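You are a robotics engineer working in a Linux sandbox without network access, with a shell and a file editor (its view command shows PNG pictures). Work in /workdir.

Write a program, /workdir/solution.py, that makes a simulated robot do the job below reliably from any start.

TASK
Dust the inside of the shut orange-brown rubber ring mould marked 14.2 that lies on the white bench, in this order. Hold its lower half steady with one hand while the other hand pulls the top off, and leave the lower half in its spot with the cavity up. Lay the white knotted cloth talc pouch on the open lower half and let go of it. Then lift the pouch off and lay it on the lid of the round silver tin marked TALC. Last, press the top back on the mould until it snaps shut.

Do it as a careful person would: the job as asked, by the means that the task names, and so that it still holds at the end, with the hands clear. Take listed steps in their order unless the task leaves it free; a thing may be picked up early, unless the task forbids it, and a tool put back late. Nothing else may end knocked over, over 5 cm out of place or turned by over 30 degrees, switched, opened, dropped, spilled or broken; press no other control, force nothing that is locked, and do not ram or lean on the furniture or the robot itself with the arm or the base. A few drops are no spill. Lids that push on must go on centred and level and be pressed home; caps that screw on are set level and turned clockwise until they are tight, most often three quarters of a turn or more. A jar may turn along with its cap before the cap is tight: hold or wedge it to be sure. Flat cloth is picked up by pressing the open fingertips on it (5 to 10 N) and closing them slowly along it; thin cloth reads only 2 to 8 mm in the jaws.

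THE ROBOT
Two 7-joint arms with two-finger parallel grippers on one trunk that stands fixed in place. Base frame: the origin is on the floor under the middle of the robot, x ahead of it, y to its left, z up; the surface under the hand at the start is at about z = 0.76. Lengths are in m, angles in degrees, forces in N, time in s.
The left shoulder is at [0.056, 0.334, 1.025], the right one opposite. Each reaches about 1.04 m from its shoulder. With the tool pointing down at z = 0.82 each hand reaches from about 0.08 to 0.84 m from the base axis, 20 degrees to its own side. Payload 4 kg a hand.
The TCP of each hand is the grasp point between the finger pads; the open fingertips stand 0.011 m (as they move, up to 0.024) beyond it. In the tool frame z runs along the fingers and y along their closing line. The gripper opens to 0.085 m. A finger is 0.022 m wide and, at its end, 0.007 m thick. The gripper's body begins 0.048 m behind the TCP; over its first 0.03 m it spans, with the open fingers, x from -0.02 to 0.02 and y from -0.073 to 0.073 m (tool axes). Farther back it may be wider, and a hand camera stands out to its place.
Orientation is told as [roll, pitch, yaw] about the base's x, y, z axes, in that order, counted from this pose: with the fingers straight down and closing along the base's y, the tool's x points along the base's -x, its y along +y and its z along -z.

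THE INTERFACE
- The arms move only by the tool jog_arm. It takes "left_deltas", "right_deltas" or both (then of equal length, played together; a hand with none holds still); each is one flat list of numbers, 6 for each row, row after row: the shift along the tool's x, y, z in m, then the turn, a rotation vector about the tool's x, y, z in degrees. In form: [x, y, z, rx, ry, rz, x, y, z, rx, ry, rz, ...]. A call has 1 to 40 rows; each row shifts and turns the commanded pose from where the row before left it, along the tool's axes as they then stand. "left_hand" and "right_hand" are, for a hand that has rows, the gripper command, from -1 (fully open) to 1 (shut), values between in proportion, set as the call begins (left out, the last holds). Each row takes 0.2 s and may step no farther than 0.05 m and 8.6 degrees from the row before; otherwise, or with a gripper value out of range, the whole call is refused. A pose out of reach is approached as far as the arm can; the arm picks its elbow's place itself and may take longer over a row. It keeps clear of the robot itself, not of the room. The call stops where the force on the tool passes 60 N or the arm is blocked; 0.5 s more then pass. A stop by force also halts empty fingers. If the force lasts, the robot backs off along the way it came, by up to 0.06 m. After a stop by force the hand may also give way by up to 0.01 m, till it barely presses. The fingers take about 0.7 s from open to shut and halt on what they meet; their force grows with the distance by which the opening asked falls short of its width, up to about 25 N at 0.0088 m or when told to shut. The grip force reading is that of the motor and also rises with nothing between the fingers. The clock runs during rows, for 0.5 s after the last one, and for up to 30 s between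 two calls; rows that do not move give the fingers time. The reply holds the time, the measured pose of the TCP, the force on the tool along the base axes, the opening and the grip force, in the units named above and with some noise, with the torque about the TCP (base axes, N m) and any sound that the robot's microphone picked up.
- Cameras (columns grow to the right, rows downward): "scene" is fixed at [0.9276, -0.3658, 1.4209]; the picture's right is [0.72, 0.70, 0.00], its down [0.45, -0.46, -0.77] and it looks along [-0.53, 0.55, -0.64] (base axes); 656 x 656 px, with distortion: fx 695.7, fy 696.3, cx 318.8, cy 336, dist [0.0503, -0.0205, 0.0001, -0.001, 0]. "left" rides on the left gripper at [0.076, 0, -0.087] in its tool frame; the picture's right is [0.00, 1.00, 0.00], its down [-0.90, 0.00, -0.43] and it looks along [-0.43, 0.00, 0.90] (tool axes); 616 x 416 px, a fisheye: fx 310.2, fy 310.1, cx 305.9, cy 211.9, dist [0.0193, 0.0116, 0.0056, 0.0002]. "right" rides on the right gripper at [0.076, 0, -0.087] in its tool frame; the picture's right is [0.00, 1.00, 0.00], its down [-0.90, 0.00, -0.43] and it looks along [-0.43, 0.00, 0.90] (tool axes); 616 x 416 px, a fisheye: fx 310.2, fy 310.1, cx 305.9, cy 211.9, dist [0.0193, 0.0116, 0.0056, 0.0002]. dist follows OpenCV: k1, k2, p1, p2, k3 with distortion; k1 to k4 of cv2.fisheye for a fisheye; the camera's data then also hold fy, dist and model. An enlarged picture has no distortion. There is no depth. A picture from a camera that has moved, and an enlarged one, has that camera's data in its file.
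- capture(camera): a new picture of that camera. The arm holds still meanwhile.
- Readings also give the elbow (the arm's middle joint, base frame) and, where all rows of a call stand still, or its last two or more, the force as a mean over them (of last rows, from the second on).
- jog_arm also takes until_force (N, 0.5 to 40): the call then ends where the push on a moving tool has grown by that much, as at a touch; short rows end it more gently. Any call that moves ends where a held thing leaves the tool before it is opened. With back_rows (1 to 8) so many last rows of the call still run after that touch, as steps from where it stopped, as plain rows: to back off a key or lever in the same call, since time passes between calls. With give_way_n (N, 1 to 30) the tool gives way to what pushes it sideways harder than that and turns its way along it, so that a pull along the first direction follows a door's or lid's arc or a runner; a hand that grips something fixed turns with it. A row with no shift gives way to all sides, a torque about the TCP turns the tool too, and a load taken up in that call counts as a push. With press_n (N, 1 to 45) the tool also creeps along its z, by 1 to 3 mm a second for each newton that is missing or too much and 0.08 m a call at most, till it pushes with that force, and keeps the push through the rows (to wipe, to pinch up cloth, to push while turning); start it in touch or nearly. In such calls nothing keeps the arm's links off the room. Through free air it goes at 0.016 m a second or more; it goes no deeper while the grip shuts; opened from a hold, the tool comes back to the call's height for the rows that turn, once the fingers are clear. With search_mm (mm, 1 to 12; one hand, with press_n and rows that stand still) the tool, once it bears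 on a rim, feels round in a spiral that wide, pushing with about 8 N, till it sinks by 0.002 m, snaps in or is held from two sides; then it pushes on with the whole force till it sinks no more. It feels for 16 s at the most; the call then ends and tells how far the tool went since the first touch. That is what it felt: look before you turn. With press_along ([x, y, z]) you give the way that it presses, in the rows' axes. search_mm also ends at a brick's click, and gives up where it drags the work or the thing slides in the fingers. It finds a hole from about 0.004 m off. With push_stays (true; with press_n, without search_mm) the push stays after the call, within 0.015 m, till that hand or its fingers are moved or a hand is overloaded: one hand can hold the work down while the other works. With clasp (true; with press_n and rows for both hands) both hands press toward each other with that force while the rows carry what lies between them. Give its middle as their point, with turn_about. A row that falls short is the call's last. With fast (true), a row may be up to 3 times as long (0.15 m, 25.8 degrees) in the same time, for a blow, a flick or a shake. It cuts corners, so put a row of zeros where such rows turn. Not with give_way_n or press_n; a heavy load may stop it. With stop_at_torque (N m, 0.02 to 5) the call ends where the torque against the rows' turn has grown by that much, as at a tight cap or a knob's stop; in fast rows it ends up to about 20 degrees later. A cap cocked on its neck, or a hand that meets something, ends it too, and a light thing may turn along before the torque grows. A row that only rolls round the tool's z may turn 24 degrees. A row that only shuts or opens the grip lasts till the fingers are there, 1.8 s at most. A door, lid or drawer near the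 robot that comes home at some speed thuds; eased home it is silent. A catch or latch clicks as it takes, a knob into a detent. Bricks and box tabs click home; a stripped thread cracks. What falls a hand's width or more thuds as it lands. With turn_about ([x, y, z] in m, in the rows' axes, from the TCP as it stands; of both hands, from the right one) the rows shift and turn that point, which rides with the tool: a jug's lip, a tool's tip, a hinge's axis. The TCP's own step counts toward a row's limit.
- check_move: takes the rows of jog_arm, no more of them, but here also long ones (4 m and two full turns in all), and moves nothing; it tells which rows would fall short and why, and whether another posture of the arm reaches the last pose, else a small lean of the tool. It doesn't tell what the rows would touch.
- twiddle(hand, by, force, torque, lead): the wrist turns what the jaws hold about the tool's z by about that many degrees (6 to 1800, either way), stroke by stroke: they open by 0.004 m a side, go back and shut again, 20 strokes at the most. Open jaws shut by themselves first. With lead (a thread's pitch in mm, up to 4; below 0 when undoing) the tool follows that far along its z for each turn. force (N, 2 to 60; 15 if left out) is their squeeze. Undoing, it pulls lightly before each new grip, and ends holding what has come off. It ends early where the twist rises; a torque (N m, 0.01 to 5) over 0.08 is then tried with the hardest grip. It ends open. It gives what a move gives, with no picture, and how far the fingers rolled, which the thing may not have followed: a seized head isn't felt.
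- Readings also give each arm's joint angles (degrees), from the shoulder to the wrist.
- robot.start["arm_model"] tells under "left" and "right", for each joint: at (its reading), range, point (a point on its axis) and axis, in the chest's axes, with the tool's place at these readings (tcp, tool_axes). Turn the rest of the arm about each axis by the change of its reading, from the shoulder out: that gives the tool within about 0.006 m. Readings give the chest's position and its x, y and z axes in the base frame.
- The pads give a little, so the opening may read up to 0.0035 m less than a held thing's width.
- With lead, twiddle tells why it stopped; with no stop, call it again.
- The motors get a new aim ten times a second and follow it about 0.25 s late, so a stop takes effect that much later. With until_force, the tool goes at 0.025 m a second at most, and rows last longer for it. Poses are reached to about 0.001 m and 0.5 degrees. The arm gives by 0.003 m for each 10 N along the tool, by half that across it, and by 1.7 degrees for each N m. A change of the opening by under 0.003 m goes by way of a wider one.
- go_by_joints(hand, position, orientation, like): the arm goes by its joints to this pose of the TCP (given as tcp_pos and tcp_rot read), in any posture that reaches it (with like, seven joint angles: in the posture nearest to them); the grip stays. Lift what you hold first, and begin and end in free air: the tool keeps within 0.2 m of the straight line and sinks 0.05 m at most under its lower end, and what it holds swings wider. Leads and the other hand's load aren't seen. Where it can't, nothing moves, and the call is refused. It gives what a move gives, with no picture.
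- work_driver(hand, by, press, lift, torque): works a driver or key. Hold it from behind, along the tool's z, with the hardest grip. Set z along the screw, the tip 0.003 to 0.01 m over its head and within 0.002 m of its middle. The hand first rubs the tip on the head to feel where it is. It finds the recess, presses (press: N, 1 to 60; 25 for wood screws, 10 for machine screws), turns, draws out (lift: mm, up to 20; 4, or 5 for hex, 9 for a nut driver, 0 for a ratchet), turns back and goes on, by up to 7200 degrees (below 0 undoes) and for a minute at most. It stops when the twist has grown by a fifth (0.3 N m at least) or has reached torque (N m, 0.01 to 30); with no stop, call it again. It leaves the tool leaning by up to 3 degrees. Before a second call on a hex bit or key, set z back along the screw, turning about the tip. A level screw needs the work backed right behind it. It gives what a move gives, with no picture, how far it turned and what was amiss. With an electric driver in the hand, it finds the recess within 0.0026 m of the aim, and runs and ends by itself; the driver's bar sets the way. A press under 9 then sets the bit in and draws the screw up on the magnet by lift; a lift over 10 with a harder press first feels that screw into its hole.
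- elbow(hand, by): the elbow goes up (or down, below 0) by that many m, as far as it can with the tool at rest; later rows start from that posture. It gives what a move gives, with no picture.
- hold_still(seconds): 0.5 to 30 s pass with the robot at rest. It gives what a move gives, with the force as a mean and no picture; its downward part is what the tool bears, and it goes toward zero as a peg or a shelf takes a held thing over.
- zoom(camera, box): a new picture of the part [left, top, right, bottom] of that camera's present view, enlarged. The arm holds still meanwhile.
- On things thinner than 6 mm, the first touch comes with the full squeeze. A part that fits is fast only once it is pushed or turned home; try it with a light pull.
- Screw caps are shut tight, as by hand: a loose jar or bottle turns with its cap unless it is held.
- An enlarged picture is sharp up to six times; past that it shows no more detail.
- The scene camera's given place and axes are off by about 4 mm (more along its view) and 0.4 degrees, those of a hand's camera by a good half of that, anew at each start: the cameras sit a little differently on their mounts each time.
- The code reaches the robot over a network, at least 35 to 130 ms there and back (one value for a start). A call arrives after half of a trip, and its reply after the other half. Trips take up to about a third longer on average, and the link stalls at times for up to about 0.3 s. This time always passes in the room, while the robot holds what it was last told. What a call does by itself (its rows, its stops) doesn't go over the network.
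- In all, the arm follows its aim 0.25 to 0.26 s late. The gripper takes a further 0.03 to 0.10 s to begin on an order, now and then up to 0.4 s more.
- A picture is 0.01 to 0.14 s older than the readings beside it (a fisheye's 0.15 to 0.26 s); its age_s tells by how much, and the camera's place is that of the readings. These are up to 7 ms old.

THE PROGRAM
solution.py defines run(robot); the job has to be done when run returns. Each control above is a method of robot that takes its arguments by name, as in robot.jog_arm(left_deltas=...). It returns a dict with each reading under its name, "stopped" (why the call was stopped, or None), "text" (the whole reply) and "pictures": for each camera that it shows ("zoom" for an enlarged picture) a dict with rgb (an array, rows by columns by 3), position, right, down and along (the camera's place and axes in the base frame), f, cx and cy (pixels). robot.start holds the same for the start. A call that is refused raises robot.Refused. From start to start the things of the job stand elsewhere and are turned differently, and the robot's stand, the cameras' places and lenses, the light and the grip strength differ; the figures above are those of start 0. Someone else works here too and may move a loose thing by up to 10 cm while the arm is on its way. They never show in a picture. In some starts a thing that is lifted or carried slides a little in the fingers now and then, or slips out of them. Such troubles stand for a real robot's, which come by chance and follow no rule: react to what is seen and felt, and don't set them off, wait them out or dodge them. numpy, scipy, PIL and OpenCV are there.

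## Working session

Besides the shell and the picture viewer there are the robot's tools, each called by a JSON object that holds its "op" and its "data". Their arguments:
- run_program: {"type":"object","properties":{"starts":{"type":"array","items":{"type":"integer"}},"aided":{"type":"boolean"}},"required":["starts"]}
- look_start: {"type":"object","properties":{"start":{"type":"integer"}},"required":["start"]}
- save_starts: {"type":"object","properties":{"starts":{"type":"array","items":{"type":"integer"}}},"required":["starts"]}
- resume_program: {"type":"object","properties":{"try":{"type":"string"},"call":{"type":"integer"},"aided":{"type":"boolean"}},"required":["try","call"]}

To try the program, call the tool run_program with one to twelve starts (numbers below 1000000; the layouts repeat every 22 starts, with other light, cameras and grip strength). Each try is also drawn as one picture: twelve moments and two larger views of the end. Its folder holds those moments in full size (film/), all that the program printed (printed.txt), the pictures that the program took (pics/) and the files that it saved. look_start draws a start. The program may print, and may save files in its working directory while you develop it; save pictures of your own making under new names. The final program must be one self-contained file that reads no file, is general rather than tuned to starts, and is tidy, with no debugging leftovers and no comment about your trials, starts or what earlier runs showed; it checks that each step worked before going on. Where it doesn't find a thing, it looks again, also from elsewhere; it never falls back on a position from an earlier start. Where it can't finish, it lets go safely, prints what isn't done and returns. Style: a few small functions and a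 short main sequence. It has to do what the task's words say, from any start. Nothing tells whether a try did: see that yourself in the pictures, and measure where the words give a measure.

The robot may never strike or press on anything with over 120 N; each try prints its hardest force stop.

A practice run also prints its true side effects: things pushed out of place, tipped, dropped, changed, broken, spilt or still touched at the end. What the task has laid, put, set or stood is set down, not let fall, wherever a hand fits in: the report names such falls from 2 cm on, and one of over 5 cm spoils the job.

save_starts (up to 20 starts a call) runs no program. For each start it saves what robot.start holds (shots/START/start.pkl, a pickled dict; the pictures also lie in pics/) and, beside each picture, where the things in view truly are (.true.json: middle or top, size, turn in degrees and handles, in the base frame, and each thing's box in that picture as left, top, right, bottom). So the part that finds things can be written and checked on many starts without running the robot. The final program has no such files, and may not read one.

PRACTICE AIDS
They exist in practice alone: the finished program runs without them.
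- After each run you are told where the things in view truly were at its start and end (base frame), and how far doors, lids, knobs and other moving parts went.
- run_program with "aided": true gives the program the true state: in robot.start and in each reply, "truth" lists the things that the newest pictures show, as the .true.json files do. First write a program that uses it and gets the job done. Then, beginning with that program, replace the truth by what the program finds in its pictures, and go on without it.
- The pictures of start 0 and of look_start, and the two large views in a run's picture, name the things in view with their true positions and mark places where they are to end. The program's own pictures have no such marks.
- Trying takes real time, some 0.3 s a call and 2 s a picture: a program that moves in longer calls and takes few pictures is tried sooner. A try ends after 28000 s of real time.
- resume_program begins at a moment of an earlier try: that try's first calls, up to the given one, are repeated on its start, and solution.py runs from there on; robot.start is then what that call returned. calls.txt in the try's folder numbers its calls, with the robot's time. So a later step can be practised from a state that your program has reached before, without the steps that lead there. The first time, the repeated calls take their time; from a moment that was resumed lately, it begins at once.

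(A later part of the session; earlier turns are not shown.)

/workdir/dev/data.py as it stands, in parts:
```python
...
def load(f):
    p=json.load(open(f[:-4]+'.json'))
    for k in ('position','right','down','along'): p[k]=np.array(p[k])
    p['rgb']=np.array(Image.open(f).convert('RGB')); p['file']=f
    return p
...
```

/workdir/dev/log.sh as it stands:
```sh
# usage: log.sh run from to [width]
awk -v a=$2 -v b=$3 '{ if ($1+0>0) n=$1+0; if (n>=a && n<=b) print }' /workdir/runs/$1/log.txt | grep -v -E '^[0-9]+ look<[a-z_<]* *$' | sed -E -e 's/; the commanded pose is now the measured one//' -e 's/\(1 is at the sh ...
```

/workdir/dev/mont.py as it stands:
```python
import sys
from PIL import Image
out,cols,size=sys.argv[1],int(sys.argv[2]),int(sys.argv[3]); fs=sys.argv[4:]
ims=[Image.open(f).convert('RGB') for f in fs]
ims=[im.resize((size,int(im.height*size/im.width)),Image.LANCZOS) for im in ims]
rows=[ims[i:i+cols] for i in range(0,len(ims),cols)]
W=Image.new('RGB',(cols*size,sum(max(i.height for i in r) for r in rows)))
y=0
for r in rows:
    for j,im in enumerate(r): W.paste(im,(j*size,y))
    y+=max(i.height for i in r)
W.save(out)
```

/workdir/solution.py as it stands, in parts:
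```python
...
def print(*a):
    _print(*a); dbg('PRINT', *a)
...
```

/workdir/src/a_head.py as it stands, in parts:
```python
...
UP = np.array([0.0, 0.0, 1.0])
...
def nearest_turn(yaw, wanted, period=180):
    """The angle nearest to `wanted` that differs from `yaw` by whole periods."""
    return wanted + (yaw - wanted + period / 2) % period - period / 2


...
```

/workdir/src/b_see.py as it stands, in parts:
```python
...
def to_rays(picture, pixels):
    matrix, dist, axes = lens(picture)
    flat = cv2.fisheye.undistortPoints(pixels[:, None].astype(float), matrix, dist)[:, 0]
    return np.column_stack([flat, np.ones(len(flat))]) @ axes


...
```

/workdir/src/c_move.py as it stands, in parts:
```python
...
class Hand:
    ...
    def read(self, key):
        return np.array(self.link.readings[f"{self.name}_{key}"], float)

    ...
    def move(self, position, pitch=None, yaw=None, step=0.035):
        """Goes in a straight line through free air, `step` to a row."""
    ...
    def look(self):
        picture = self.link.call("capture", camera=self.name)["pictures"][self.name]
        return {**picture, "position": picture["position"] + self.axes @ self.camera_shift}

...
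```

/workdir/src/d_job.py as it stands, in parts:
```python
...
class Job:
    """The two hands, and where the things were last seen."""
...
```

View /workdir/runs/014_start9/film.png

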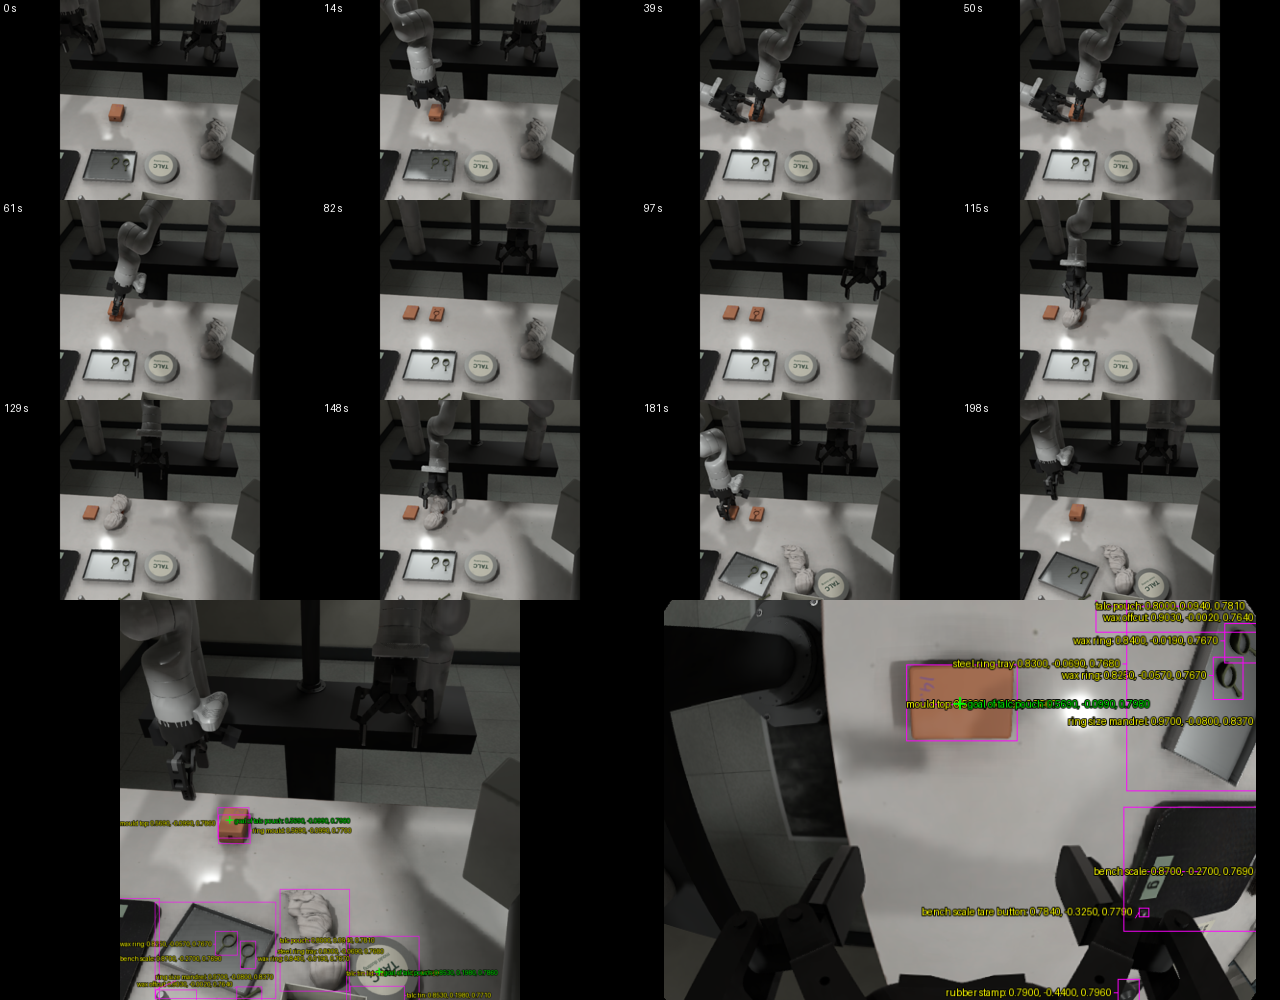

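```bash
cd /workdir; bash dev/log.sh 014_start9 100 114 230; for r in 014_start2 014_start4 014_start7 014_start14 014_start3 013_start0 013_start1; do echo == $r; grep -E "carry_pouch|find_pouch" runs/$r/log.txt | cut -c1-220 | sed -E 's/<(carry_pouch|lay_pouch_on)+//g' | head -24; done
```

```text
100 grip<carry_pouch t150.2 L [0.5718, -0.0921, 0.8159] [0.1, 34.8, 178.2] F[0.9, 0.0, 3.4] w0.0096 g30.7   pouch=[0.57, -0.093, 0.793, 0, 0]
101 move<carry_pouch t151.2 L [0.5728, -0.0905, 0.8281] [0.0, 34.7, 178.1] F[0.0, 0.4, -1.0] w0.0096 g30.7   pouch=[0.571, -0.09, 0.799, 0, 0]
102 move<carry_pouch t154.9 L [0.796, 0.1033, 0.8314] [0.0, 34.8, -138.3] F[0.3, -0.3, -0.2] w0.0092 g30.2   pouch=[0.797, 0.098, 0.803, 0, 0] tin=[0.852, 0.195, 0.778, -55.0, 0]
103 shift<touch_down t159.1 L [0.796, 0.1024, 0.8011] [0.0, 34.8, -138.3] F[0.1, -0.7, 1.5] w0.0092 g30.3 ['TOUCH']  pouch=[0.796, 0.097, 0.782, 0, 0] tin=[0.853, 0.198, 0.778, -53.0, 0]
104 grip<carry_pouch t160.5 L [0.7963, 0.1024, 0.8007] [-0.1, 34.8, -138.4] F[-0.7, 0.1, -0.2] w0.0852 g0.1   pouch=[0.8, 0.095, 0.781, 0, 0]
105 move<rise t161.8 L [0.7957, 0.1017, 0.8918] [-0.1, 34.8, -138.4] F[0.0, -0.5, -0.2] w0.0852 g0.0  
106 move<locate_pouch t163.8 L [0.7359, 0.1037, 0.9197] [-0.1, 30.0, 179.9] F[-0.1, -0.9, 0.0] w0.0852 g0.0  
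108 move<locate_pouch t165.0 L [0.6927, 0.1272, 0.9178] [0.0, 30.0, 180.0] F[-0.7, 1.1, 0.4] w0.0852 g0.0  
110 move<locate_pouch t166.2 L [0.6947, 0.0768, 0.9204] [-0.1, 29.9, 179.9] F[-0.1, 0.3, -0.1] w0.0852 g0.1  
   > find_pouch (0.7983 0.0983 yaw -159.7 h 0.0475 t 0.0)
112 move<park t171.4 L [0.4994, 0.2002, 0.9589] [0.3, 30.2, -179.6] F[0.6, 0.8, -0.6] w0.0852 g0.0  
113 move<locate_mould t174.5 R [0.5691, -0.155, 0.8994] [0.0, -0.1, -90.0] F[0.2, 0.2, 1.4] w0.0852 g0.2  
   > find_halves (0.5692 -0.0991 yaw 0.3 h 0.0175 t 0.0) (0.5697 -0.2089 yaw -0.0 h 0.0175 t 0.0)
== 014_start2
46 move<locate_pouch t79.0 L [0.4812, 0.0825, 0.9214] [-0.1, 29.9, 179.7] F[0.4, -0.5, 0.2] w0.0854 g0.1  
47 look<locate_pouch  
48 move<locate_pouch t80.3 L [0.4397, 0.1044, 0.9207] [0.0, 29.9, -179.8] F[-0.8, 0.1, -0.3] w0.0854 g0.0  
49 look<locate_pouch  
50 move<locate_pouch t81.7 L [0.4387, 0.054, 0.9197] [-0.1, 29.9, -179.8] F[0.2, -0.1, 0.2] w0.0854 g0.0  
51 look<locate_pouch  
   > find_pouch (0.5683 0.2452 yaw 77.2 h 0.0375 t 0.0)
52 move<locate_pouch t86.2 L [0.5068, 0.2442, 0.9214] [-0.1, 30.0, 179.7] F[-1.4, 0.0, 0.2] w0.0854 g0.1  
53 look<locate_pouch  
54 move<locate_pouch t87.5 L [0.4659, 0.2699, 0.9182] [-0.2, 30.0, 179.7] F[-0.1, -0.1, -0.5] w0.0854 g0.1  
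55 look<locate_pouch  
56 move<locate_pouch t88.8 L [0.4658, 0.2212, 0.9206] [0.5, 30.3, -179.5] F[0.1, 0.4, 0.8] w0.0854 g0.1  
57 look<locate_pouch  
   > find_pouch (0.5584 0.2451 yaw 79.0 h 0.0425 t 0.0)
58 move t93.7 L [0.552, 0.2147, 0.8502] [-0.2, 36.6, -101.3] F[-0.4, 0.5, 0.1] w0.0854 g0.0  
59 shift<creep t97.7 L [0.5575, 0.2441, 0.7896] [-0.2, 36.6, -101.4] F[0.6, -0.3, -0.4] w0.0854 g0.0  
60 grip t100.2 L [0.5583, 0.2435, 0.7925] [-0.1, 36.6, -101.0] F[0.1, -1.0, 4.5] w0.0147 g31.6   pouch=[0.557, 0.259, 0.778, 0, 0]
61 move t101.6 L [0.5574, 0.245, 0.8281] [-0.2, 36.6, -101.0] F[-1.4, 0.1, -0.3] w0.0145 g30.1   pouch=[0.555, 0.26, 0.807, 0, 0]
62 move t105.4 L [0.5203, -0.0521, 0.8295] [0.2, 36.6, 179.5] F[-0.6, -0.1, -1.2] w0.0145 g30.0   pouch=[0.535, -0.048, 0.807, 0, 0]
63 shift<touch_down t108.1 L [0.5213, -0.0514, 0.8144] [0.1, 36.7, 179.5] F[-0.4, 0.4, 1.3] w0.0145 g29.5 ['TOUCH']  pouch=[0.536, -0.047, 0.793, 0, 0]
64 grip t109.5 L [0.5207, -0.0506, 0.8139] [0.1, 36.6, 179.5] F[-0.4, -1.1, -0.1] w0.0846 g0.1   pouch=[0.536, -0.05, 0.793, 0, 0]
65 move<rise t110.9 L [0.5201, -0.0518, 0.8898] [-0.4, 36.8, 179.6] F[-1.0, -0.4, 0.1] w0.0846 g0.1  
   > find_pouch (0.5266 -0.0507 yaw -168.6 h 0.0550 t 0.0)
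80 move<locate_pouch t127.2 L [0.4639, -0.0491, 0.918] [-0.4, 30.3, 179.4] F[-0.6, 0.5, -0.1] w0.0846 g0.0  
== 014_start4
49 move<locate_pouch t81.4 L [0.4278, 0.0291, 0.9191] [-0.1, 30.3, 180.0] F[-0.2, 0.8, -0.6] w0.0853 g0.1  
50 look<locate_pouch  
51 move<locate_pouch t82.6 L [0.3862, 0.0567, 0.9217] [-0.1, 29.8, 179.9] F[-0.8, -0.1, 0.3] w0.0853 g0.2  
52 look<locate_pouch  
53 move<locate_pouch t83.9 L [0.386, 0.003, 0.9197] [0.0, 30.2, 179.9] F[0.2, -0.3, -0.5] w0.0853 g0.0  
54 look<locate_pouch  
   > find_pouch (0.4530 0.0192 yaw 163.5 h 0.0400 t 0.0)
55 move t87.6 L [0.4238, 0.0289, 0.8514] [0.3, 29.8, 163.9] F[0.5, 0.0, 0.5] w0.0853 g0.0  
56 shift<creep t91.6 L [0.4535, 0.0184, 0.7896] [0.2, 29.8, 163.9] F[0.4, -0.5, 0.5] w0.0853 g0.1  
57 grip t93.8 L [0.4535, 0.018, 0.7912] [0.0, 29.9, 163.7] F[-0.5, 0.1, 4.8] w0.0178 g23.2   pouch=[0.451, 0.018, 0.778, 0, 0]
58 move t95.1 L [0.4531, 0.0196, 0.8306] [0.0, 29.9, 163.6] F[0.5, -0.2, -0.4] w0.0171 g21.5   pouch=[0.45, 0.018, 0.811, 0, 0]
59 move t97.3 L [0.4675, -0.1014, 0.8302] [0.1, 30.0, -179.9] F[0.3, -1.3, -0.1] w0.0171 g21.1   pouch=[0.465, -0.104, 0.809, 0, 0]
60 shift<touch_down t100.2 L [0.4668, -0.1014, 0.8122] [0.1, 30.0, -179.8] F[0.1, 0.9, 1.4] w0.0171 g21.8 ['TOUCH']  pouch=[0.465, -0.104, 0.792, 0, 0]
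61 grip t101.6 L [0.4666, -0.1012, 0.8118] [0.1, 30.0, -179.9] F[0.7, 0.7, 0.9] w0.085 g0.1  
62 move<rise t102.9 L [0.4672, -0.1008, 0.8898] [0.2, 30.0, -179.8] F[0.1, 0.5, 0.0] w0.085 g0.0  
   > find_pouch (0.4642 -0.1050 yaw -173.9 h 0.0525 t 0.0)
77 move<locate_pouch t118.7 L [0.4001, -0.1045, 0.9217] [-0.3, 30.0, 179.9] F[0.6, 0.0, -0.3] w0.085 g0.1  
78 look<locate_pouch  
79 move<locate_pouch t119.9 L [0.3619, -0.0797, 0.9194] [0.4, 29.9, -179.8] F[0.0, 0.3, 0.1] w0.085 g0.0  
80 look<locate_pouch  
81 move<locate_pouch t121.2 L [0.3632, -0.1299, 0.9199] [-0.3, 29.9, 179.9] F[0.6, 0.0, -0.5] w0.085 g0.1  
82 look<locate_pouch  
   > find_pouch (0.4635 -0.1055 yaw -173.4 h 0.0550 t 0.0)
83 move t124.7 L [0.433, -0.1112, 0.8733] [0.2, 30.3, -173.2] F[-0.3, 0.0, -0.3] w0.085 g0.1  
== 014_start7
44 move<locate_pouch t77.3 L [0.5274, 0.0298, 0.9174] [0.0, 30.2, -180.0] F[0.3, -0.6, -0.4] w0.0852 g0.0  
45 look<locate_pouch  
46 move<locate_pouch t78.6 L [0.4864, 0.0551, 0.9215] [-0.1, 29.8, 179.9] F[0.0, -0.1, 0.8] w0.0852 g0.1  
47 look<locate_pouch  
48 move<locate_pouch t79.9 L [0.4829, 0.0061, 0.9194] [-0.2, 29.7, 179.9] F[-0.6, 0.2, -0.3] w0.0852 g0.0  
49 look<locate_pouch  
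   > find_pouch None
50 move<locate_pouch t84.6 L [0.5261, 0.2026, 0.9203] [0.4, 29.9, -179.8] F[-0.4, 0.6, -0.6] w0.0852 g0.1  
51 look<locate_pouch  
52 move<locate_pouch t85.9 L [0.4864, 0.2224, 0.9211] [-0.2, 30.2, 180.0] F[0.0, -0.2, 0.1] w0.0852 g0.1  
53 look<locate_pouch  
54 move<locate_pouch t87.3 L [0.4848, 0.174, 0.9183] [0.1, 29.9, 179.7] F[-0.1, -0.8, 0.1] w0.0852 g0.0  
55 look<locate_pouch  
   > find_pouch (0.5812 0.2590 yaw 55.7 h 0.0350 t 0.0)
56 move<locate_pouch t90.8 L [0.5174, 0.2611, 0.9221] [0.0, 30.0, -179.7] F[-0.3, 0.1, 0.4] w0.0852 g0.1  
57 look<locate_pouch  
58 move<locate_pouch t92.0 L [0.4794, 0.2839, 0.9183] [0.0, 30.0, 179.8] F[0.3, -0.8, 0.2] w0.0852 g0.0  
59 look<locate_pouch  
60 move<locate_pouch t93.3 L [0.4787, 0.2358, 0.9215] [-0.1, 29.9, 179.8] F[-0.6, 0.2, 0.3] w0.0852 g0.1  
61 look<locate_pouch  
   > find_pouch (0.5845 0.2549 yaw 60.3 h 0.0375 t 0.0)
62 move t97.8 L [0.571, 0.2262, 0.8507] [0.5, 38.4, -119.2] F[-1.3, -0.1, 0.2] w0.0852 g0.1  
63 shift<creep t102.0 L [0.5832, 0.2554, 0.7895] [0.5, 38.4, -119.3] F[0.4, -0.6, 0.0] w0.0852 g0.1  
64 grip t104.9 L [0.5832, 0.2538, 0.7916] [0.5, 38.7, -119.2] F[0.1, -0.9, 4.1] w0.0122 g39.8   pouch=[0.586, 0.259, 0.778, 0, 0]
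== 014_start14
43 move<locate_pouch t77.6 L [0.525, -0.0193, 0.9186] [-0.2, 30.0, 179.8] F[-0.4, 0.0, 0.2] w0.0851 g0.0  
44 look<locate_pouch  
45 move<locate_pouch t78.9 L [0.4882, 0.0051, 0.9217] [-0.1, 30.1, 179.8] F[-0.5, 0.5, -1.0] w0.0851 g0.1  
46 look<locate_pouch  
47 move<locate_pouch t80.2 L [0.4867, -0.0452, 0.9199] [0.2, 30.1, -179.8] F[0.4, -0.4, 0.0] w0.0851 g0.0  
48 look<locate_pouch  
   > find_pouch None
49 move<locate_pouch t85.3 L [0.5261, 0.1499, 0.9187] [0.3, 30.1, -179.8] F[-0.9, 0.1, -1.1] w0.0851 g0.0  
50 look<locate_pouch  
51 move<locate_pouch t86.6 L [0.4865, 0.1748, 0.9214] [0.0, 29.5, -180.0] F[0.1, 0.1, -0.7] w0.0851 g0.2  
52 look<locate_pouch  
53 move<locate_pouch t87.9 L [0.4881, 0.1251, 0.9204] [-0.3, 30.0, 179.9] F[-0.3, -0.3, 0.4] w0.0851 g0.1  
54 look<locate_pouch  
   > find_pouch (0.6247 0.2743 yaw 53.1 h 0.0375 t 0.0)
55 move<locate_pouch t92.0 L [0.5645, 0.2732, 0.9191] [0.1, 30.1, -179.9] F[0.6, -0.4, 0.2] w0.0851 g0.0  
56 look<locate_pouch  
57 move<locate_pouch t93.3 L [0.5207, 0.3001, 0.92] [0.1, 30.2, -179.9] F[0.0, 0.9, 0.1] w0.0851 g0.1  
58 look<locate_pouch  
59 move<locate_pouch t94.6 L [0.5214, 0.2501, 0.9204] [-0.3, 29.9, 179.8] F[0.7, -0.7, -0.2] w0.0851 g0.0  
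60 look<locate_pouch  
   > find_pouch (0.6210 0.2596 yaw 58.1 h 0.0400 t 0.0)
61 move t99.1 L [0.6059, 0.233, 0.8498] [0.1, 40.2, -121.7] F[-0.2, -0.1, -0.9] w0.0851 g0.1  
62 shift<creep t103.1 L [0.6211, 0.2591, 0.79] [0.1, 40.2, -121.8] F[0.1, 1.0, 0.1] w0.0851 g0.1  
63 grip t105.1 L [0.6218, 0.2582, 0.7919] [0.5, 40.3, -121.7] F[0.4, 0.4, 3.5] w0.0179 g23.2   pouch=[0.629, 0.271, 0.778, 0, 0]
== 014_start3
42 move<locate_pouch t75.4 L [0.476, 0.0801, 0.9199] [-0.1, 29.8, 179.9] F[0.7, 0.2, -0.6] w0.085 g0.1  
43 look<locate_pouch  
44 move<locate_pouch t76.7 L [0.4366, 0.1059, 0.9202] [0.3, 30.2, -179.9] F[0.6, -0.9, 0.2] w0.085 g0.1  
45 look<locate_pouch  
46 move<locate_pouch t77.9 L [0.4359, 0.054, 0.919] [-0.4, 30.0, 179.9] F[-1.0, 0.3, -0.1] w0.085 g0.0  
47 look<locate_pouch  
   > find_pouch (0.5164 0.2292 yaw 72.1 h 0.0350 t 0.0)
48 move<locate_pouch t83.3 L [0.4542, 0.2281, 0.9193] [0.2, 29.8, -180.0] F[0.2, -0.1, 0.2] w0.085 g0.0  
49 look<locate_pouch  
50 move<locate_pouch t84.5 L [0.4146, 0.2527, 0.9206] [0.4, 30.2, -179.9] F[-0.9, -0.6, -0.6] w0.085 g0.2  
51 look<locate_pouch  
52 move<locate_pouch t85.7 L [0.4146, 0.204, 0.919] [-0.4, 30.0, 179.7] F[-0.4, 0.5, -0.2] w0.085 g0.1  
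53 look<locate_pouch  
   > find_pouch (0.5110 0.2160 yaw 66.8 h 0.0375 t 0.0)
54 move t90.3 L [0.4997, 0.1886, 0.8505] [0.0, 33.4, -113.0] F[-1.0, -0.4, -0.8] w0.085 g0.1  
55 shift<creep t94.2 L [0.5115, 0.2165, 0.7905] [0.1, 33.4, -113.0] F[0.4, -0.9, 0.3] w0.085 g0.1  
56 grip t97.0 L [0.5113, 0.2161, 0.7919] [0.4, 33.5, -112.8] F[-0.2, 0.3, 4.3] w0.013 g28.9   pouch=[0.511, 0.219, 0.778, 0, 0]
57 move t98.3 L [0.5115, 0.2156, 0.8288] [-0.4, 33.1, -113.2] F[0.2, 0.2, -0.6] w0.0132 g27.9   pouch=[0.51, 0.219, 0.81, 0, 0]
58 move t101.9 L [0.5167, -0.0494, 0.8326] [0.0, 33.3, 179.9] F[0.2, -0.5, -1.3] w0.0132 g27.7   pouch=[0.519, -0.048, 0.812, 0, 0]
59 shift<touch_down t105.1 L [0.5177, -0.0511, 0.8129] [0.0, 33.2, 180.0] F[0.9, 0.2, 1.7] w0.0132 g27.9 ['TOUCH']  pouch=[0.52, -0.049, 0.794, 0, 0]
60 grip t106.4 L [0.5168, -0.0506, 0.8125] [0.0, 33.2, 180.0] F[-0.3, -0.3, -0.5] w0.0848 g0.1  
61 move<rise t107.8 L [0.5182, -0.05, 0.8893] [0.1, 33.4, -179.5] F[0.8, -0.5, -0.9] w0.0848 g0.0  
   > find_pouch (0.5135 -0.0506 yaw -170.4 h 0.0525 t 0.0)
76 move<locate_pouch t124.7 L [0.4515, -0.0511, 0.9169] [0.0, 30.1, -179.8] F[1.0, 0.9, -0.4] w0.0848 g0.1  
== 013_start0
42 move<locate_pouch t77.5 L [0.4791, 0.0839, 0.9211] [0.0, 30.1, 180.0] F[-0.5, 0.3, -0.8] w0.0852 g0.1  
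43 look<locate_pouch  
44 move<locate_pouch t78.8 L [0.4402, 0.1048, 0.9197] [0.1, 30.2, 179.9] F[0.3, -0.3, -0.1] w0.0852 g0.1  
45 look<locate_pouch  
46 move<locate_pouch t80.1 L [0.44, 0.0553, 0.92] [-0.3, 29.8, -179.7] F[-0.3, 0.6, 0.4] w0.0852 g0.1  
47 look<locate_pouch  
   > find_pouch (0.5155 0.2340 yaw 64.7 h 0.0350 t 0.0)
48 move<locate_pouch t85.9 L [0.4528, 0.2349, 0.9197] [0.3, 29.8, -179.8] F[0.0, -0.4, -0.2] w0.0852 g0.1  
49 look<locate_pouch  
50 move<locate_pouch t87.2 L [0.414, 0.2587, 0.9202] [-0.1, 30.1, 179.6] F[-0.6, -0.6, 0.4] w0.0852 g0.1  
51 look<locate_pouch  
52 move<locate_pouch t88.7 L [0.4126, 0.2094, 0.92] [-0.1, 30.0, -179.9] F[0.8, -0.2, -0.1] w0.0852 g0.0  
53 look<locate_pouch  
   > find_pouch (0.5068 0.2255 yaw 55.4 h 0.0350 t 0.0)
54 move t92.8 L [0.4904, 0.2009, 0.8492] [0.1, 33.1, -124.4] F[0.2, 0.3, -0.4] w0.0852 g0.2  
55 shift<creep t97.0 L [0.5057, 0.2238, 0.792] [0.1, 33.1, -124.5] F[1.1, 0.1, -0.2] w0.0852 g0.0  
56 grip t99.2 L [0.5064, 0.2238, 0.7929] [0.1, 33.3, -124.7] F[0.4, 0.1, 3.5] w0.0145 g21.0   pouch=[0.505, 0.222, 0.778, 0, 0]
57 move t100.6 L [0.5066, 0.2251, 0.8294] [0.0, 33.3, -124.4] F[0.4, 0.2, -0.5] w0.0139 g19.9   pouch=[0.506, 0.224, 0.809, 0, 0]
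58 move t104.2 L [0.521, -0.0494, 0.832] [0.3, 33.0, -179.9] F[-0.1, 0.2, -0.3] w0.0139 g19.5   pouch=[0.519, -0.049, 0.809, 0, 0]
59 shift<touch_down t107.3 L [0.5219, -0.0486, 0.8143] [0.3, 33.0, -179.8] F[0.3, 0.4, 1.0] w0.0139 g19.2 ['TOUCH']  pouch=[0.52, -0.049, 0.793, 0, 0]
60 grip t108.7 L [0.5213, -0.049, 0.8137] [-0.1, 33.2, 179.9] F[-0.1, 0.4, 0.4] w0.0855 g0.0   pouch=[0.52, -0.047, 0.794, 0, 0]
61 move<rise t110.1 L [0.5207, -0.0477, 0.8888] [0.0, 33.4, -179.7] F[0.1, 0.9, -0.4] w0.0855 g0.2  
   > find_pouch (0.5326 -0.0440 yaw -178.8 h 0.0550 t 0.0)
76 move<locate_pouch t126.7 L [0.468, -0.0474, 0.9208] [-0.1, 30.3, -179.8] F[0.1, 0.4, 0.2] w0.0855 g0.1  
== 013_start1
45 move<locate_pouch t77.5 L [0.5282, -0.0191, 0.9186] [0.0, 30.2, 179.9] F[-0.8, 0.7, -1.2] w0.0854 g0.0  
46 look<locate_pouch  
47 move<locate_pouch t78.7 L [0.4863, 0.0041, 0.9196] [-0.3, 29.9, 179.5] F[-0.2, 0.3, -0.2] w0.0854 g0.0  
48 look<locate_pouch  
49 move<locate_pouch t79.9 L [0.4891, -0.0463, 0.9212] [-0.2, 29.9, -179.8] F[-0.2, 0.3, 0.4] w0.0854 g0.1  
50 look<locate_pouch  
   > find_pouch (0.6941 -0.1105 yaw 90.5 h 0.0525 t 0.0)
51 move<locate_pouch t84.2 L [0.6327, -0.1094, 0.921] [0.2, 30.1, 180.0] F[-0.9, 0.1, 0.2] w0.0854 g0.2  
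52 look<locate_pouch  
53 move<locate_pouch t85.4 L [0.591, -0.0855, 0.9199] [0.3, 30.2, 180.0] F[0.1, 0.6, 0.2] w0.0854 g0.0  
54 look<locate_pouch  
55 move<locate_pouch t86.6 L [0.5925, -0.1351, 0.92] [0.0, 29.7, -179.7] F[-0.6, -1.2, -0.1] w0.0854 g0.1  
56 look<locate_pouch  
   > find_pouch None
57 move<locate_pouch t91.0 L [0.5271, 0.1462, 0.919] [0.0, 29.9, 179.8] F[0.7, 0.7, 0.6] w0.0854 g0.0  
58 look<locate_pouch  
59 move<locate_pouch t92.2 L [0.4873, 0.1737, 0.9195] [0.0, 30.3, 179.9] F[0.2, -0.1, -0.3] w0.0854 g0.1  
60 look<locate_pouch  
61 move<locate_pouch t93.4 L [0.487, 0.1247, 0.9201] [-0.1, 30.0, -179.8] F[0.7, -0.3, 1.0] w0.0854 g0.0  
62 look<locate_pouch  
   > find_pouch (0.6784 0.2390 yaw 158.5 h 0.0325 t 0.0)
63 move<locate_pouch t96.9 L [0.6187, 0.2392, 0.9202] [0.0, 29.9, -179.8] F[0.5, -0.4, -0.1] w0.0854 g0.1  
64 look<locate_pouch  
65 move<locate_pouch t98.1 L [0.576, 0.2656, 0.9201] [0.0, 30.0, 179.7] F[0.1, 0.1, 0.4] w0.0854 g0.1  
```

```bash
cd /workdir; cp solution.py dev/last_spy.py; cat src/a_head.py src/b_see.py src/c_move.py src/d_job.py > solution.py; cat >> solution.py <<'E'

def run(robot):
    job = Job(robot)
    L, R = job.left, job.right
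    L.yaw = nearest_turn(L.yaw, 180, 360)
    p = L.position
    print(p)
    L.move(p + 0.03 * UP)
    # side view with the right hand, camera low
    R.move(np.array([p[0], p[1] - 0.30, 0.86]), 60, -90)
    R.move(np.array([p[0], p[1] - 0.24, 0.775]), 70, -90)
    R.look()
    robot.capture(camera="scene")
    L.move(p + 0.05 * UP)
    robot.hold_still(seconds=5)
    R.look()
    print(L.position)
E
```

```text
(no output)
```

{"op": "resume_program", "data": {"try": "014_start9", "call": 101, "aided": true}}

```text
start 9: the program ran to its end; ended at 163 s after 8 calls; force stops 0; side effects: talc pouch is still touched; picture: runs/015_start9/film.png
truly, at the start (base frame, m): ring mould middle [0.57, -0.1, 0.77], turned -90.0 degrees; talc pouch middle [0.667, 0.291, 0.778]; talc tin lid middle [0.795, 0.1, 0.778], turned -90.0 degrees; mould top middle [0.57, -0.1, 0.786], turned -90.0 degrees; power switch middle [0.745, 0.372, 0.964], turned to 90.0 degrees (shut 0.0, open 90.0); heat key middle [0.797, 0.41, 0.989], slid to -0.0 (shut 0.0, open 0.002); fan key middle [0.817, 0.432, 0.989], slid to -0.0 (shut 0.0, open 0.002); time minus key middle [0.812, 0.435, 0.963], slid to -0.0 (shut 0.0, open 0.002); bench scale tare button middle [0.784, -0.325, 0.779], slid to -0.0 (shut 0.0, open 0.002); talc tin middle [0.795, 0.1, 0.771], turned -90.0 degrees; back key middle [0.836, 0.453, 0.989], slid to -0.0 (shut 0.0, open 0.002); time plus key middle [0.832, 0.457, 0.963], slid to -0.0 (shut 0.0, open 0.002); wax ring middle [0.791, -0.06, 0.767], turned -104.0 degrees; third program key middle [0.828, 0.461, 0.936], slid to -0.0 (shut 0.0, open 0.002); steel ring tray middle [0.8, -0.07, 0.768], turned -88.0 degrees; wax ring middle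 [0.796, -0.019, 0.767], turned -82.0 degrees
truly, at the end (base frame, m): ring mould middle [0.569, -0.1, 0.77], turned -90.0 degrees; talc pouch middle [0.572, -0.086, 0.852]; talc tin lid middle [0.795, 0.1, 0.778], turned -90.0 degrees; mould top middle [0.569, -0.209, 0.769], turned -90.0 degrees; bench scale tare button middle [0.784, -0.325, 0.779], slid to -0.0 (shut 0.0, open 0.002); wax ring middle [0.791, -0.06, 0.767], turned -104.0 degrees; rubber stamp middle [0.79, -0.44, 0.796], turned -84.0 degrees; top unit drawer middle [0.727, -0.42, 0.612], slid to -0.0 (shut 0.0, open 0.37); wax ring middle [0.796, -0.019, 0.767], turned -82.0 degrees; steel ring tray middle [0.8, -0.07, 0.768], turned -88.0 degrees; bench scale middle [0.87, -0.27, 0.769], turned -90.0 degrees; talc tin middle [0.795, 0.1, 0.771], turned -90.0 degrees; ink pad middle [0.82, -0.58, 0.768], turned -90.0 degrees; wax offcut middle [0.902, -0.003, 0.764], turned -50.0 degrees; second unit drawer middle [0.727, -0.42, 0.444], slid to 0.0 (shut 0.0, open 0.37); batch card middle [0.94, -0.46, 0.76]
truly, parts that move: power switch turns from 0 (shut) to 90 (open) degrees: 90 at the start, 90 to 90 on the way, 90 at the end; heat key slides from 0 (shut) to 2 (open) mm: -0 at the start, -0 to -0 on the way, -0 at the end; fan key slides from 0 (shut) to 2 (open) mm: -0 at the start, -0 to -0 on the way, -0 at the end; time minus key slides from 0 (shut) to 2 (open) mm: -0 at the start, -0 to -0 on the way, -0 at the end; bench scale tare button slides from 0 (shut) to 2 (open) mm: -0 at the start, -0 to -0 on the way, -0 at the end; back key slides from 0 (shut) to 2 (open) mm: -0 at the start, -0 to -0 on the way, -0 at the end; time plus key slides from 0 (shut) to 2 (open) mm: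 -0 at the start, -0 to -0 on the way, -0 at the end; third program key slides from 0 (shut) to 2 (open) mm: -0 at the start, -0 to -0 on the way, -0 at the end
[ 0.5719 -0.0896  0.8274]
[ 0.5702 -0.09    0.8787]
```

```bash
cd /workdir; ls runs/015_start9/pics | tail; python3 dev/mont.py view/a.png 2 620 $(ls runs/015_start9/pics/*.png | tail -3)
```

```text
128_right.json
128_right.png
129_scene.json
129_scene.png
132_right.json
132_right.png
```

View /workdir/view/a.png

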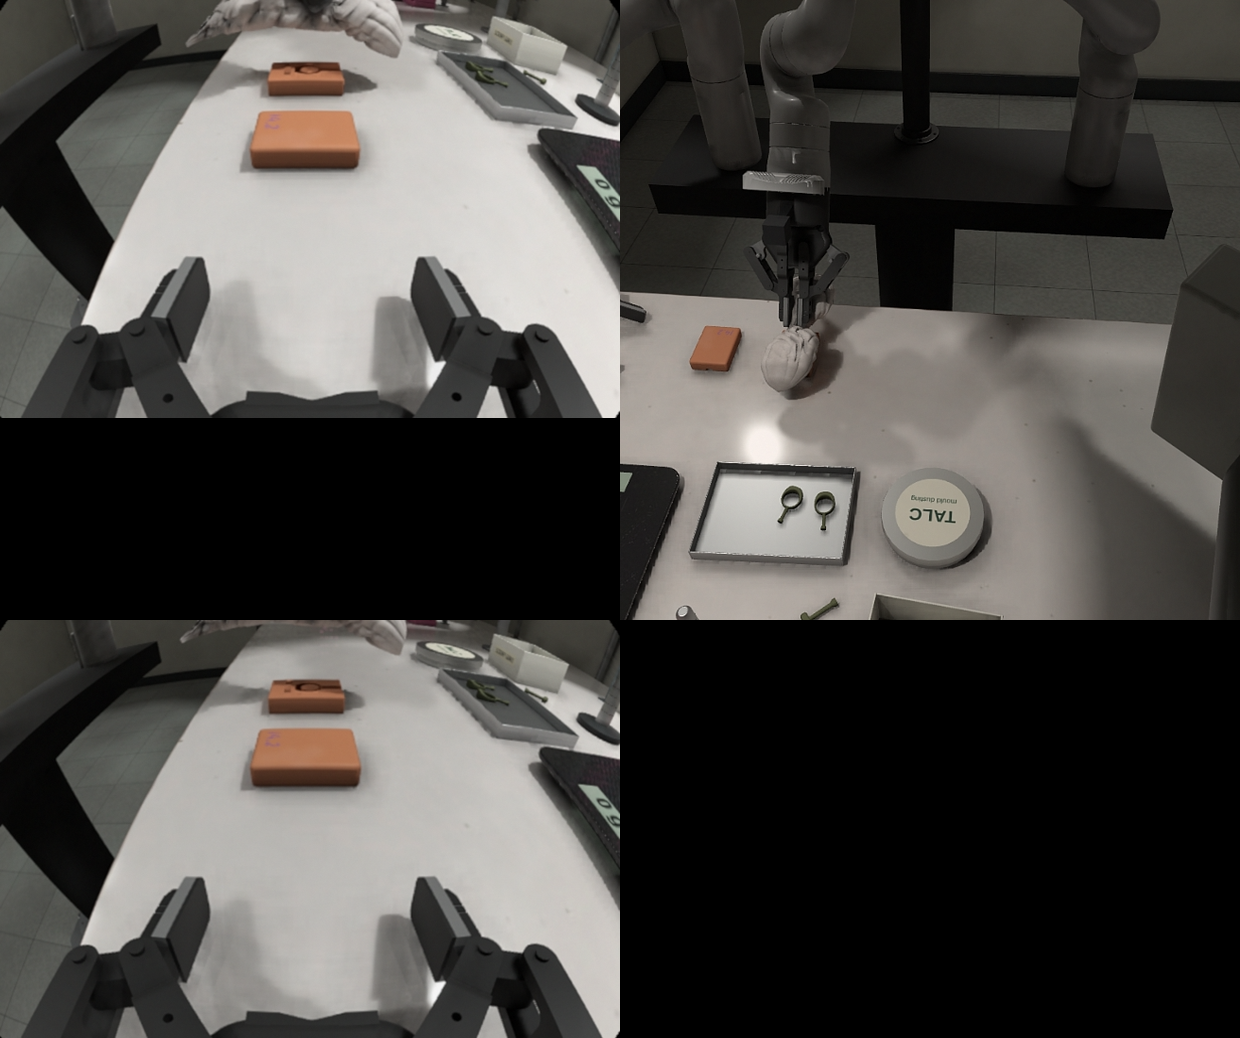

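```bash
cd /workdir; cat dev/data.py | head -30; python3 - <<'E'
import json,numpy as np,cv2
exec(open('src/a_head.py').read()+open('src/b_see.py').read())
for n,pix in (('128',[(398*616/620,56*616/620),(188*616/620,46*616/620),(310,31)]),('132',[(398*616/620,34),(182,22)])):
    j=json.load(open(f'runs/015_start9/pics/{n}_right.json'))
    j={k:(np.array(v) if isinstance(v,list) else v) for k,v in j.items()}
    r=to_rays(j,np.array(pix)); e=j['position']
    print(n,[ (e+d*(-0.088-e[1])/d[1]).round(3) for d in r])
E
```

```text
import json,glob,os,numpy as np
from PIL import Image
def load(f):
    p=json.load(open(f[:-4]+'.json'))
    for k in ('position','right','down','along'): p[k]=np.array(p[k])
    p['rgb']=np.array(Image.open(f).convert('RGB')); p['file']=f
    return p
def run_pics(run):
    P=json.load(open(f'{run}/pics.json'))
    fs=sorted(f for f in glob.glob(f'{run}/pics/*.png') if not os.path.basename(f).startswith('000'))
    assert len(fs)==len(P),(run,len(fs),len(P))
    for p,f in zip(P,fs):
        assert p['cam'] in f; p['file']=f
    return P
def runs(*pats):
    return sorted(r for p in pats for r in glob.glob('/workdir/runs/'+p) if os.path.exists(r+'/pics.json'))
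128 [array([ 0.66 , -0.088,  0.79 ]), array([ 0.456, -0.088,  0.804]), array([ 0.576, -0.088,  0.811])]
132 [array([ 0.656, -0.088,  0.811]), array([ 0.455, -0.088,  0.827])]
```

```bash
cd /workdir; bash dev/log.sh 014_start3 82 96 330 | grep -v find_; for r in 014_start2 014_start4 014_start7 014_start14 014_start3 014_start9; do echo == $r; grep -E "(low|top|pouch|tin)=|heard" runs/$r/log.txt | grep -v -E "carry_pouch|lay_top_aside" | sed -E 's/ [LR] \[.*g[0-9.]+ / /' | cut -c1-170 | head -12; done
```

```text
82 grip<let_go t129.0 R [0.4491, -0.4719, 0.9587] [0.3, 0.2, -90.0] F[-0.6, 0.4, 0.0] w0.0854 g0.0  
83 move<locate_tin t131.7 L [0.6557, 0.1504, 0.9207] [0.0, 34.9, 179.8] F[0.1, -0.3, 0.0] w0.0848 g0.1  
85 move<locate_pouch t134.5 L [0.4484, -0.0535, 0.9195] [-0.2, 30.4, 179.9] F[1.0, 0.2, -0.1] w0.0848 g0.1  
87 move<locate_pouch t135.7 L [0.4095, -0.0258, 0.9205] [0.0, 29.8, 179.9] F[0.4, 0.7, 0.1] w0.0848 g0.0  
89 move<locate_pouch t136.7 L [0.4115, -0.0625, 0.9206] [-0.1, 29.8, 179.9] F[0.1, 0.4, 0.2] w0.0848 g0.0 ['left hand out of reach, approached as far as the arm can: row 2 (row 2: joint 7 at its end ; short by 0.012 m and 0.0 degrees)'] 
PRINT put_pouch_on_tin: the left hand fell short of its aim
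90 grip<let_go t137.4 L [0.4115, -0.0623, 0.9203] [0.0, 29.7, 179.9] F[-0.7, -0.5, 0.8] w0.0848 g0.1  
91 grip<let_go t138.2 R [0.449, -0.472, 0.9586] [0.2, 0.2, -90.0] F[0.4, 0.4, -0.3] w0.0854 g0.1  
92 move<locate_tin t141.1 L [0.6558, 0.152, 0.9188] [0.1, 34.9, 179.9] F[1.1, 0.2, -0.2] w0.0848 g0.1  
94 move<locate_pouch t143.8 L [0.45, -0.0531, 0.9188] [0.0, 30.2, -179.8] F[0.3, 0.7, 0.9] w0.0848 g0.0  
96 move<locate_pouch t145.0 L [0.4122, -0.0254, 0.9202] [0.1, 30.2, -179.8] F[0.1, -0.5, -0.3] w0.0848 g0.1  
== 014_start2
27 grip<pull_top_off<open_mould t45.5 ['heard: pop'] 
28 shift<pull_top_off<open_mould t47.7   low=[0.521, -0.05, 0.773, -90.0, 5] top=[0.521, -0.05, 0.796, -90.0, 2]
29 shift<pull_top_off<open_mould t48.9   low=[0.521, -0.051, 0.77, -90.0, 0] top=[0.522, -0.051, 0.809, -90.0, 2]
35 move<pull_top_off<open_mould t57.5   top=[0.521, -0.05, 0.797, -90.0, 2]
38 shift<touch_down<let_go t63.6 ['TOUCH']  top=[0.522, -0.16, 0.77, -90.0, 1]
== 014_start4
31 shift<pull_top_off<open_mould t50.0 ['heard: pop']  top=[0.471, -0.099, 0.801, -90.0, 1]
32 shift<pull_top_off<open_mould t51.2   top=[0.471, -0.1, 0.808, -90.0, 1]
38 move<pull_top_off<open_mould t59.6   top=[0.469, -0.1, 0.797, -90.0, 1]
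41 shift<touch_down<let_go t66.0 ['TOUCH']  top=[0.469, -0.209, 0.769, -91.0, 1]
133 shift<shut_mould<run t200.6   top=[0.468, -0.209, 0.799, -90.0, 0]
134 move<shut_mould<run t202.0   top=[0.471, -0.166, 0.798, -90.0, 1]
136 move<shut_mould<run t204.2   top=[0.468, -0.1, 0.801, -90.0, 0]
137 move<settle<shut_mould t205.1   top=[0.47, -0.1, 0.794, -91.0, 0]
139 shift<touch_down<shut_mould t207.8 ['TOUCH']  low=[0.468, -0.1, 0.77, -90.0, 0] top=[0.469, -0.1, 0.787, -90.0, 0]
140 shut_mould<run<run t209.6 ['heard: snap'] 
== 014_start7
26 shift<pull_top_off<open_mould t46.0 ['heard: pop']  top=[0.568, -0.101, 0.801, -90.0, 0]
27 shift<pull_top_off<open_mould t47.2   top=[0.569, -0.1, 0.809, -90.0, 0]
33 move<pull_top_off<open_mould t55.7   top=[0.57, -0.101, 0.797, -90.0, 1]
36 shift<touch_down<let_go t62.1 ['TOUCH']  top=[0.57, -0.21, 0.769, -90.0, 0]
138 grip<grip_top<shut_mould t213.2   top=[0.568, -0.21, 0.769, -91.0, 0]
140 shift<shut_mould<run t215.1   top=[0.568, -0.211, 0.798, -91.0, 0]
141 move<shut_mould<run t216.7   top=[0.568, -0.164, 0.8, -91.0, 0]
143 move<shut_mould<run t218.9   top=[0.568, -0.099, 0.799, -90.0, 0]
144 move<settle<shut_mould t219.9   top=[0.569, -0.099, 0.794, -90.0, 0]
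145 shift<touch_down<shut_mould t221.7 ['TOUCH']  top=[0.57, -0.1, 0.788, -90.0, 0]
146 shut_mould<run<run t223.5 ['heard: snap']  top=[0.57, -0.1, 0.786, -90.0, 0]
== 014_start14
25 shift<pull_top_off<open_mould t45.8 ['heard: pop']  top=[0.57, -0.151, 0.801, -90.0, 0]
26 shift<pull_top_off<open_mould t47.0   top=[0.57, -0.15, 0.808, -90.0, 0]
32 move<pull_top_off<open_mould t55.8   top=[0.569, -0.151, 0.796, -90.0, 1]
35 shift<touch_down<let_go t62.0 ['TOUCH']  top=[0.571, -0.261, 0.769, -89.0, 0]
112 shift<shut_mould<run t180.0   top=[0.569, -0.262, 0.799, -90.0, 0]
113 move<shut_mould<run t181.5   top=[0.571, -0.213, 0.8, -90.0, 1]
115 move<shut_mould<run t183.9   top=[0.57, -0.149, 0.8, -90.0, 0]
116 move<settle<shut_mould t184.9   top=[0.57, -0.149, 0.794, -89.0, 0]
118 shift<touch_down<shut_mould t187.7 ['TOUCH']  top=[0.57, -0.15, 0.788, -90.0, 0]
119 shut_mould<run<run t189.5 ['heard: snap']  top=[0.57, -0.15, 0.786, -90.0, 0]
== 014_start3
23 grip<pull_top_off<open_mould t41.4 ['heard: pop'] 
24 shift<pull_top_off<open_mould t44.0   top=[0.519, -0.05, 0.8, -90.0, 2]
25 shift<pull_top_off<open_mould t45.2   top=[0.519, -0.049, 0.808, -90.0, 2]
31 move<pull_top_off<open_mould t53.5   top=[0.519, -0.051, 0.798, -90.0, 2]
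34 shift<touch_down<let_go t59.7 ['TOUCH']  top=[0.52, -0.16, 0.77, -90.0, 2]
== 014_start9
34 shift<pull_top_off<open_mould t52.7 ['heard: pop']  low=[0.57, -0.099, 0.774, -90.0, 2] top=[0.57, -0.099, 0.794, -90.0, 2]
35 shift<pull_top_off<open_mould t53.9   low=[0.571, -0.101, 0.771, -90.0, 1] top=[0.57, -0.102, 0.807, -90.0, 6]
36 shift<touch_down<let_go t55.0 ['TOUCH']  top=[0.571, -0.1, 0.807, -90.0, 6]
41 move<pull_top_off<open_mould t62.4   top=[0.57, -0.1, 0.795, -90.0, 7]
44 shift<touch_down<let_go t68.1 ['TOUCH']  top=[0.57, -0.21, 0.772, -90.0, 6]
121 shift<shut_mould<run t183.9   top=[0.571, -0.207, 0.8, -90.0, 0]
122 move<shut_mould<run t185.3   top=[0.569, -0.164, 0.799, -90.0, 0]
124 move<shut_mould<run t187.7   top=[0.569, -0.099, 0.798, -90.0, 0]
125 move<settle<shut_mould t188.7   top=[0.568, -0.099, 0.795, -90.0, 0]
128 shift<touch_down<shut_mould t192.4 ['TOUCH']  low=[0.569, -0.099, 0.77, -90.0, 0] top=[0.569, -0.099, 0.787, -90.0, 0]
129 shut_mould<run<run t194.2 ['heard: snap'] 
```

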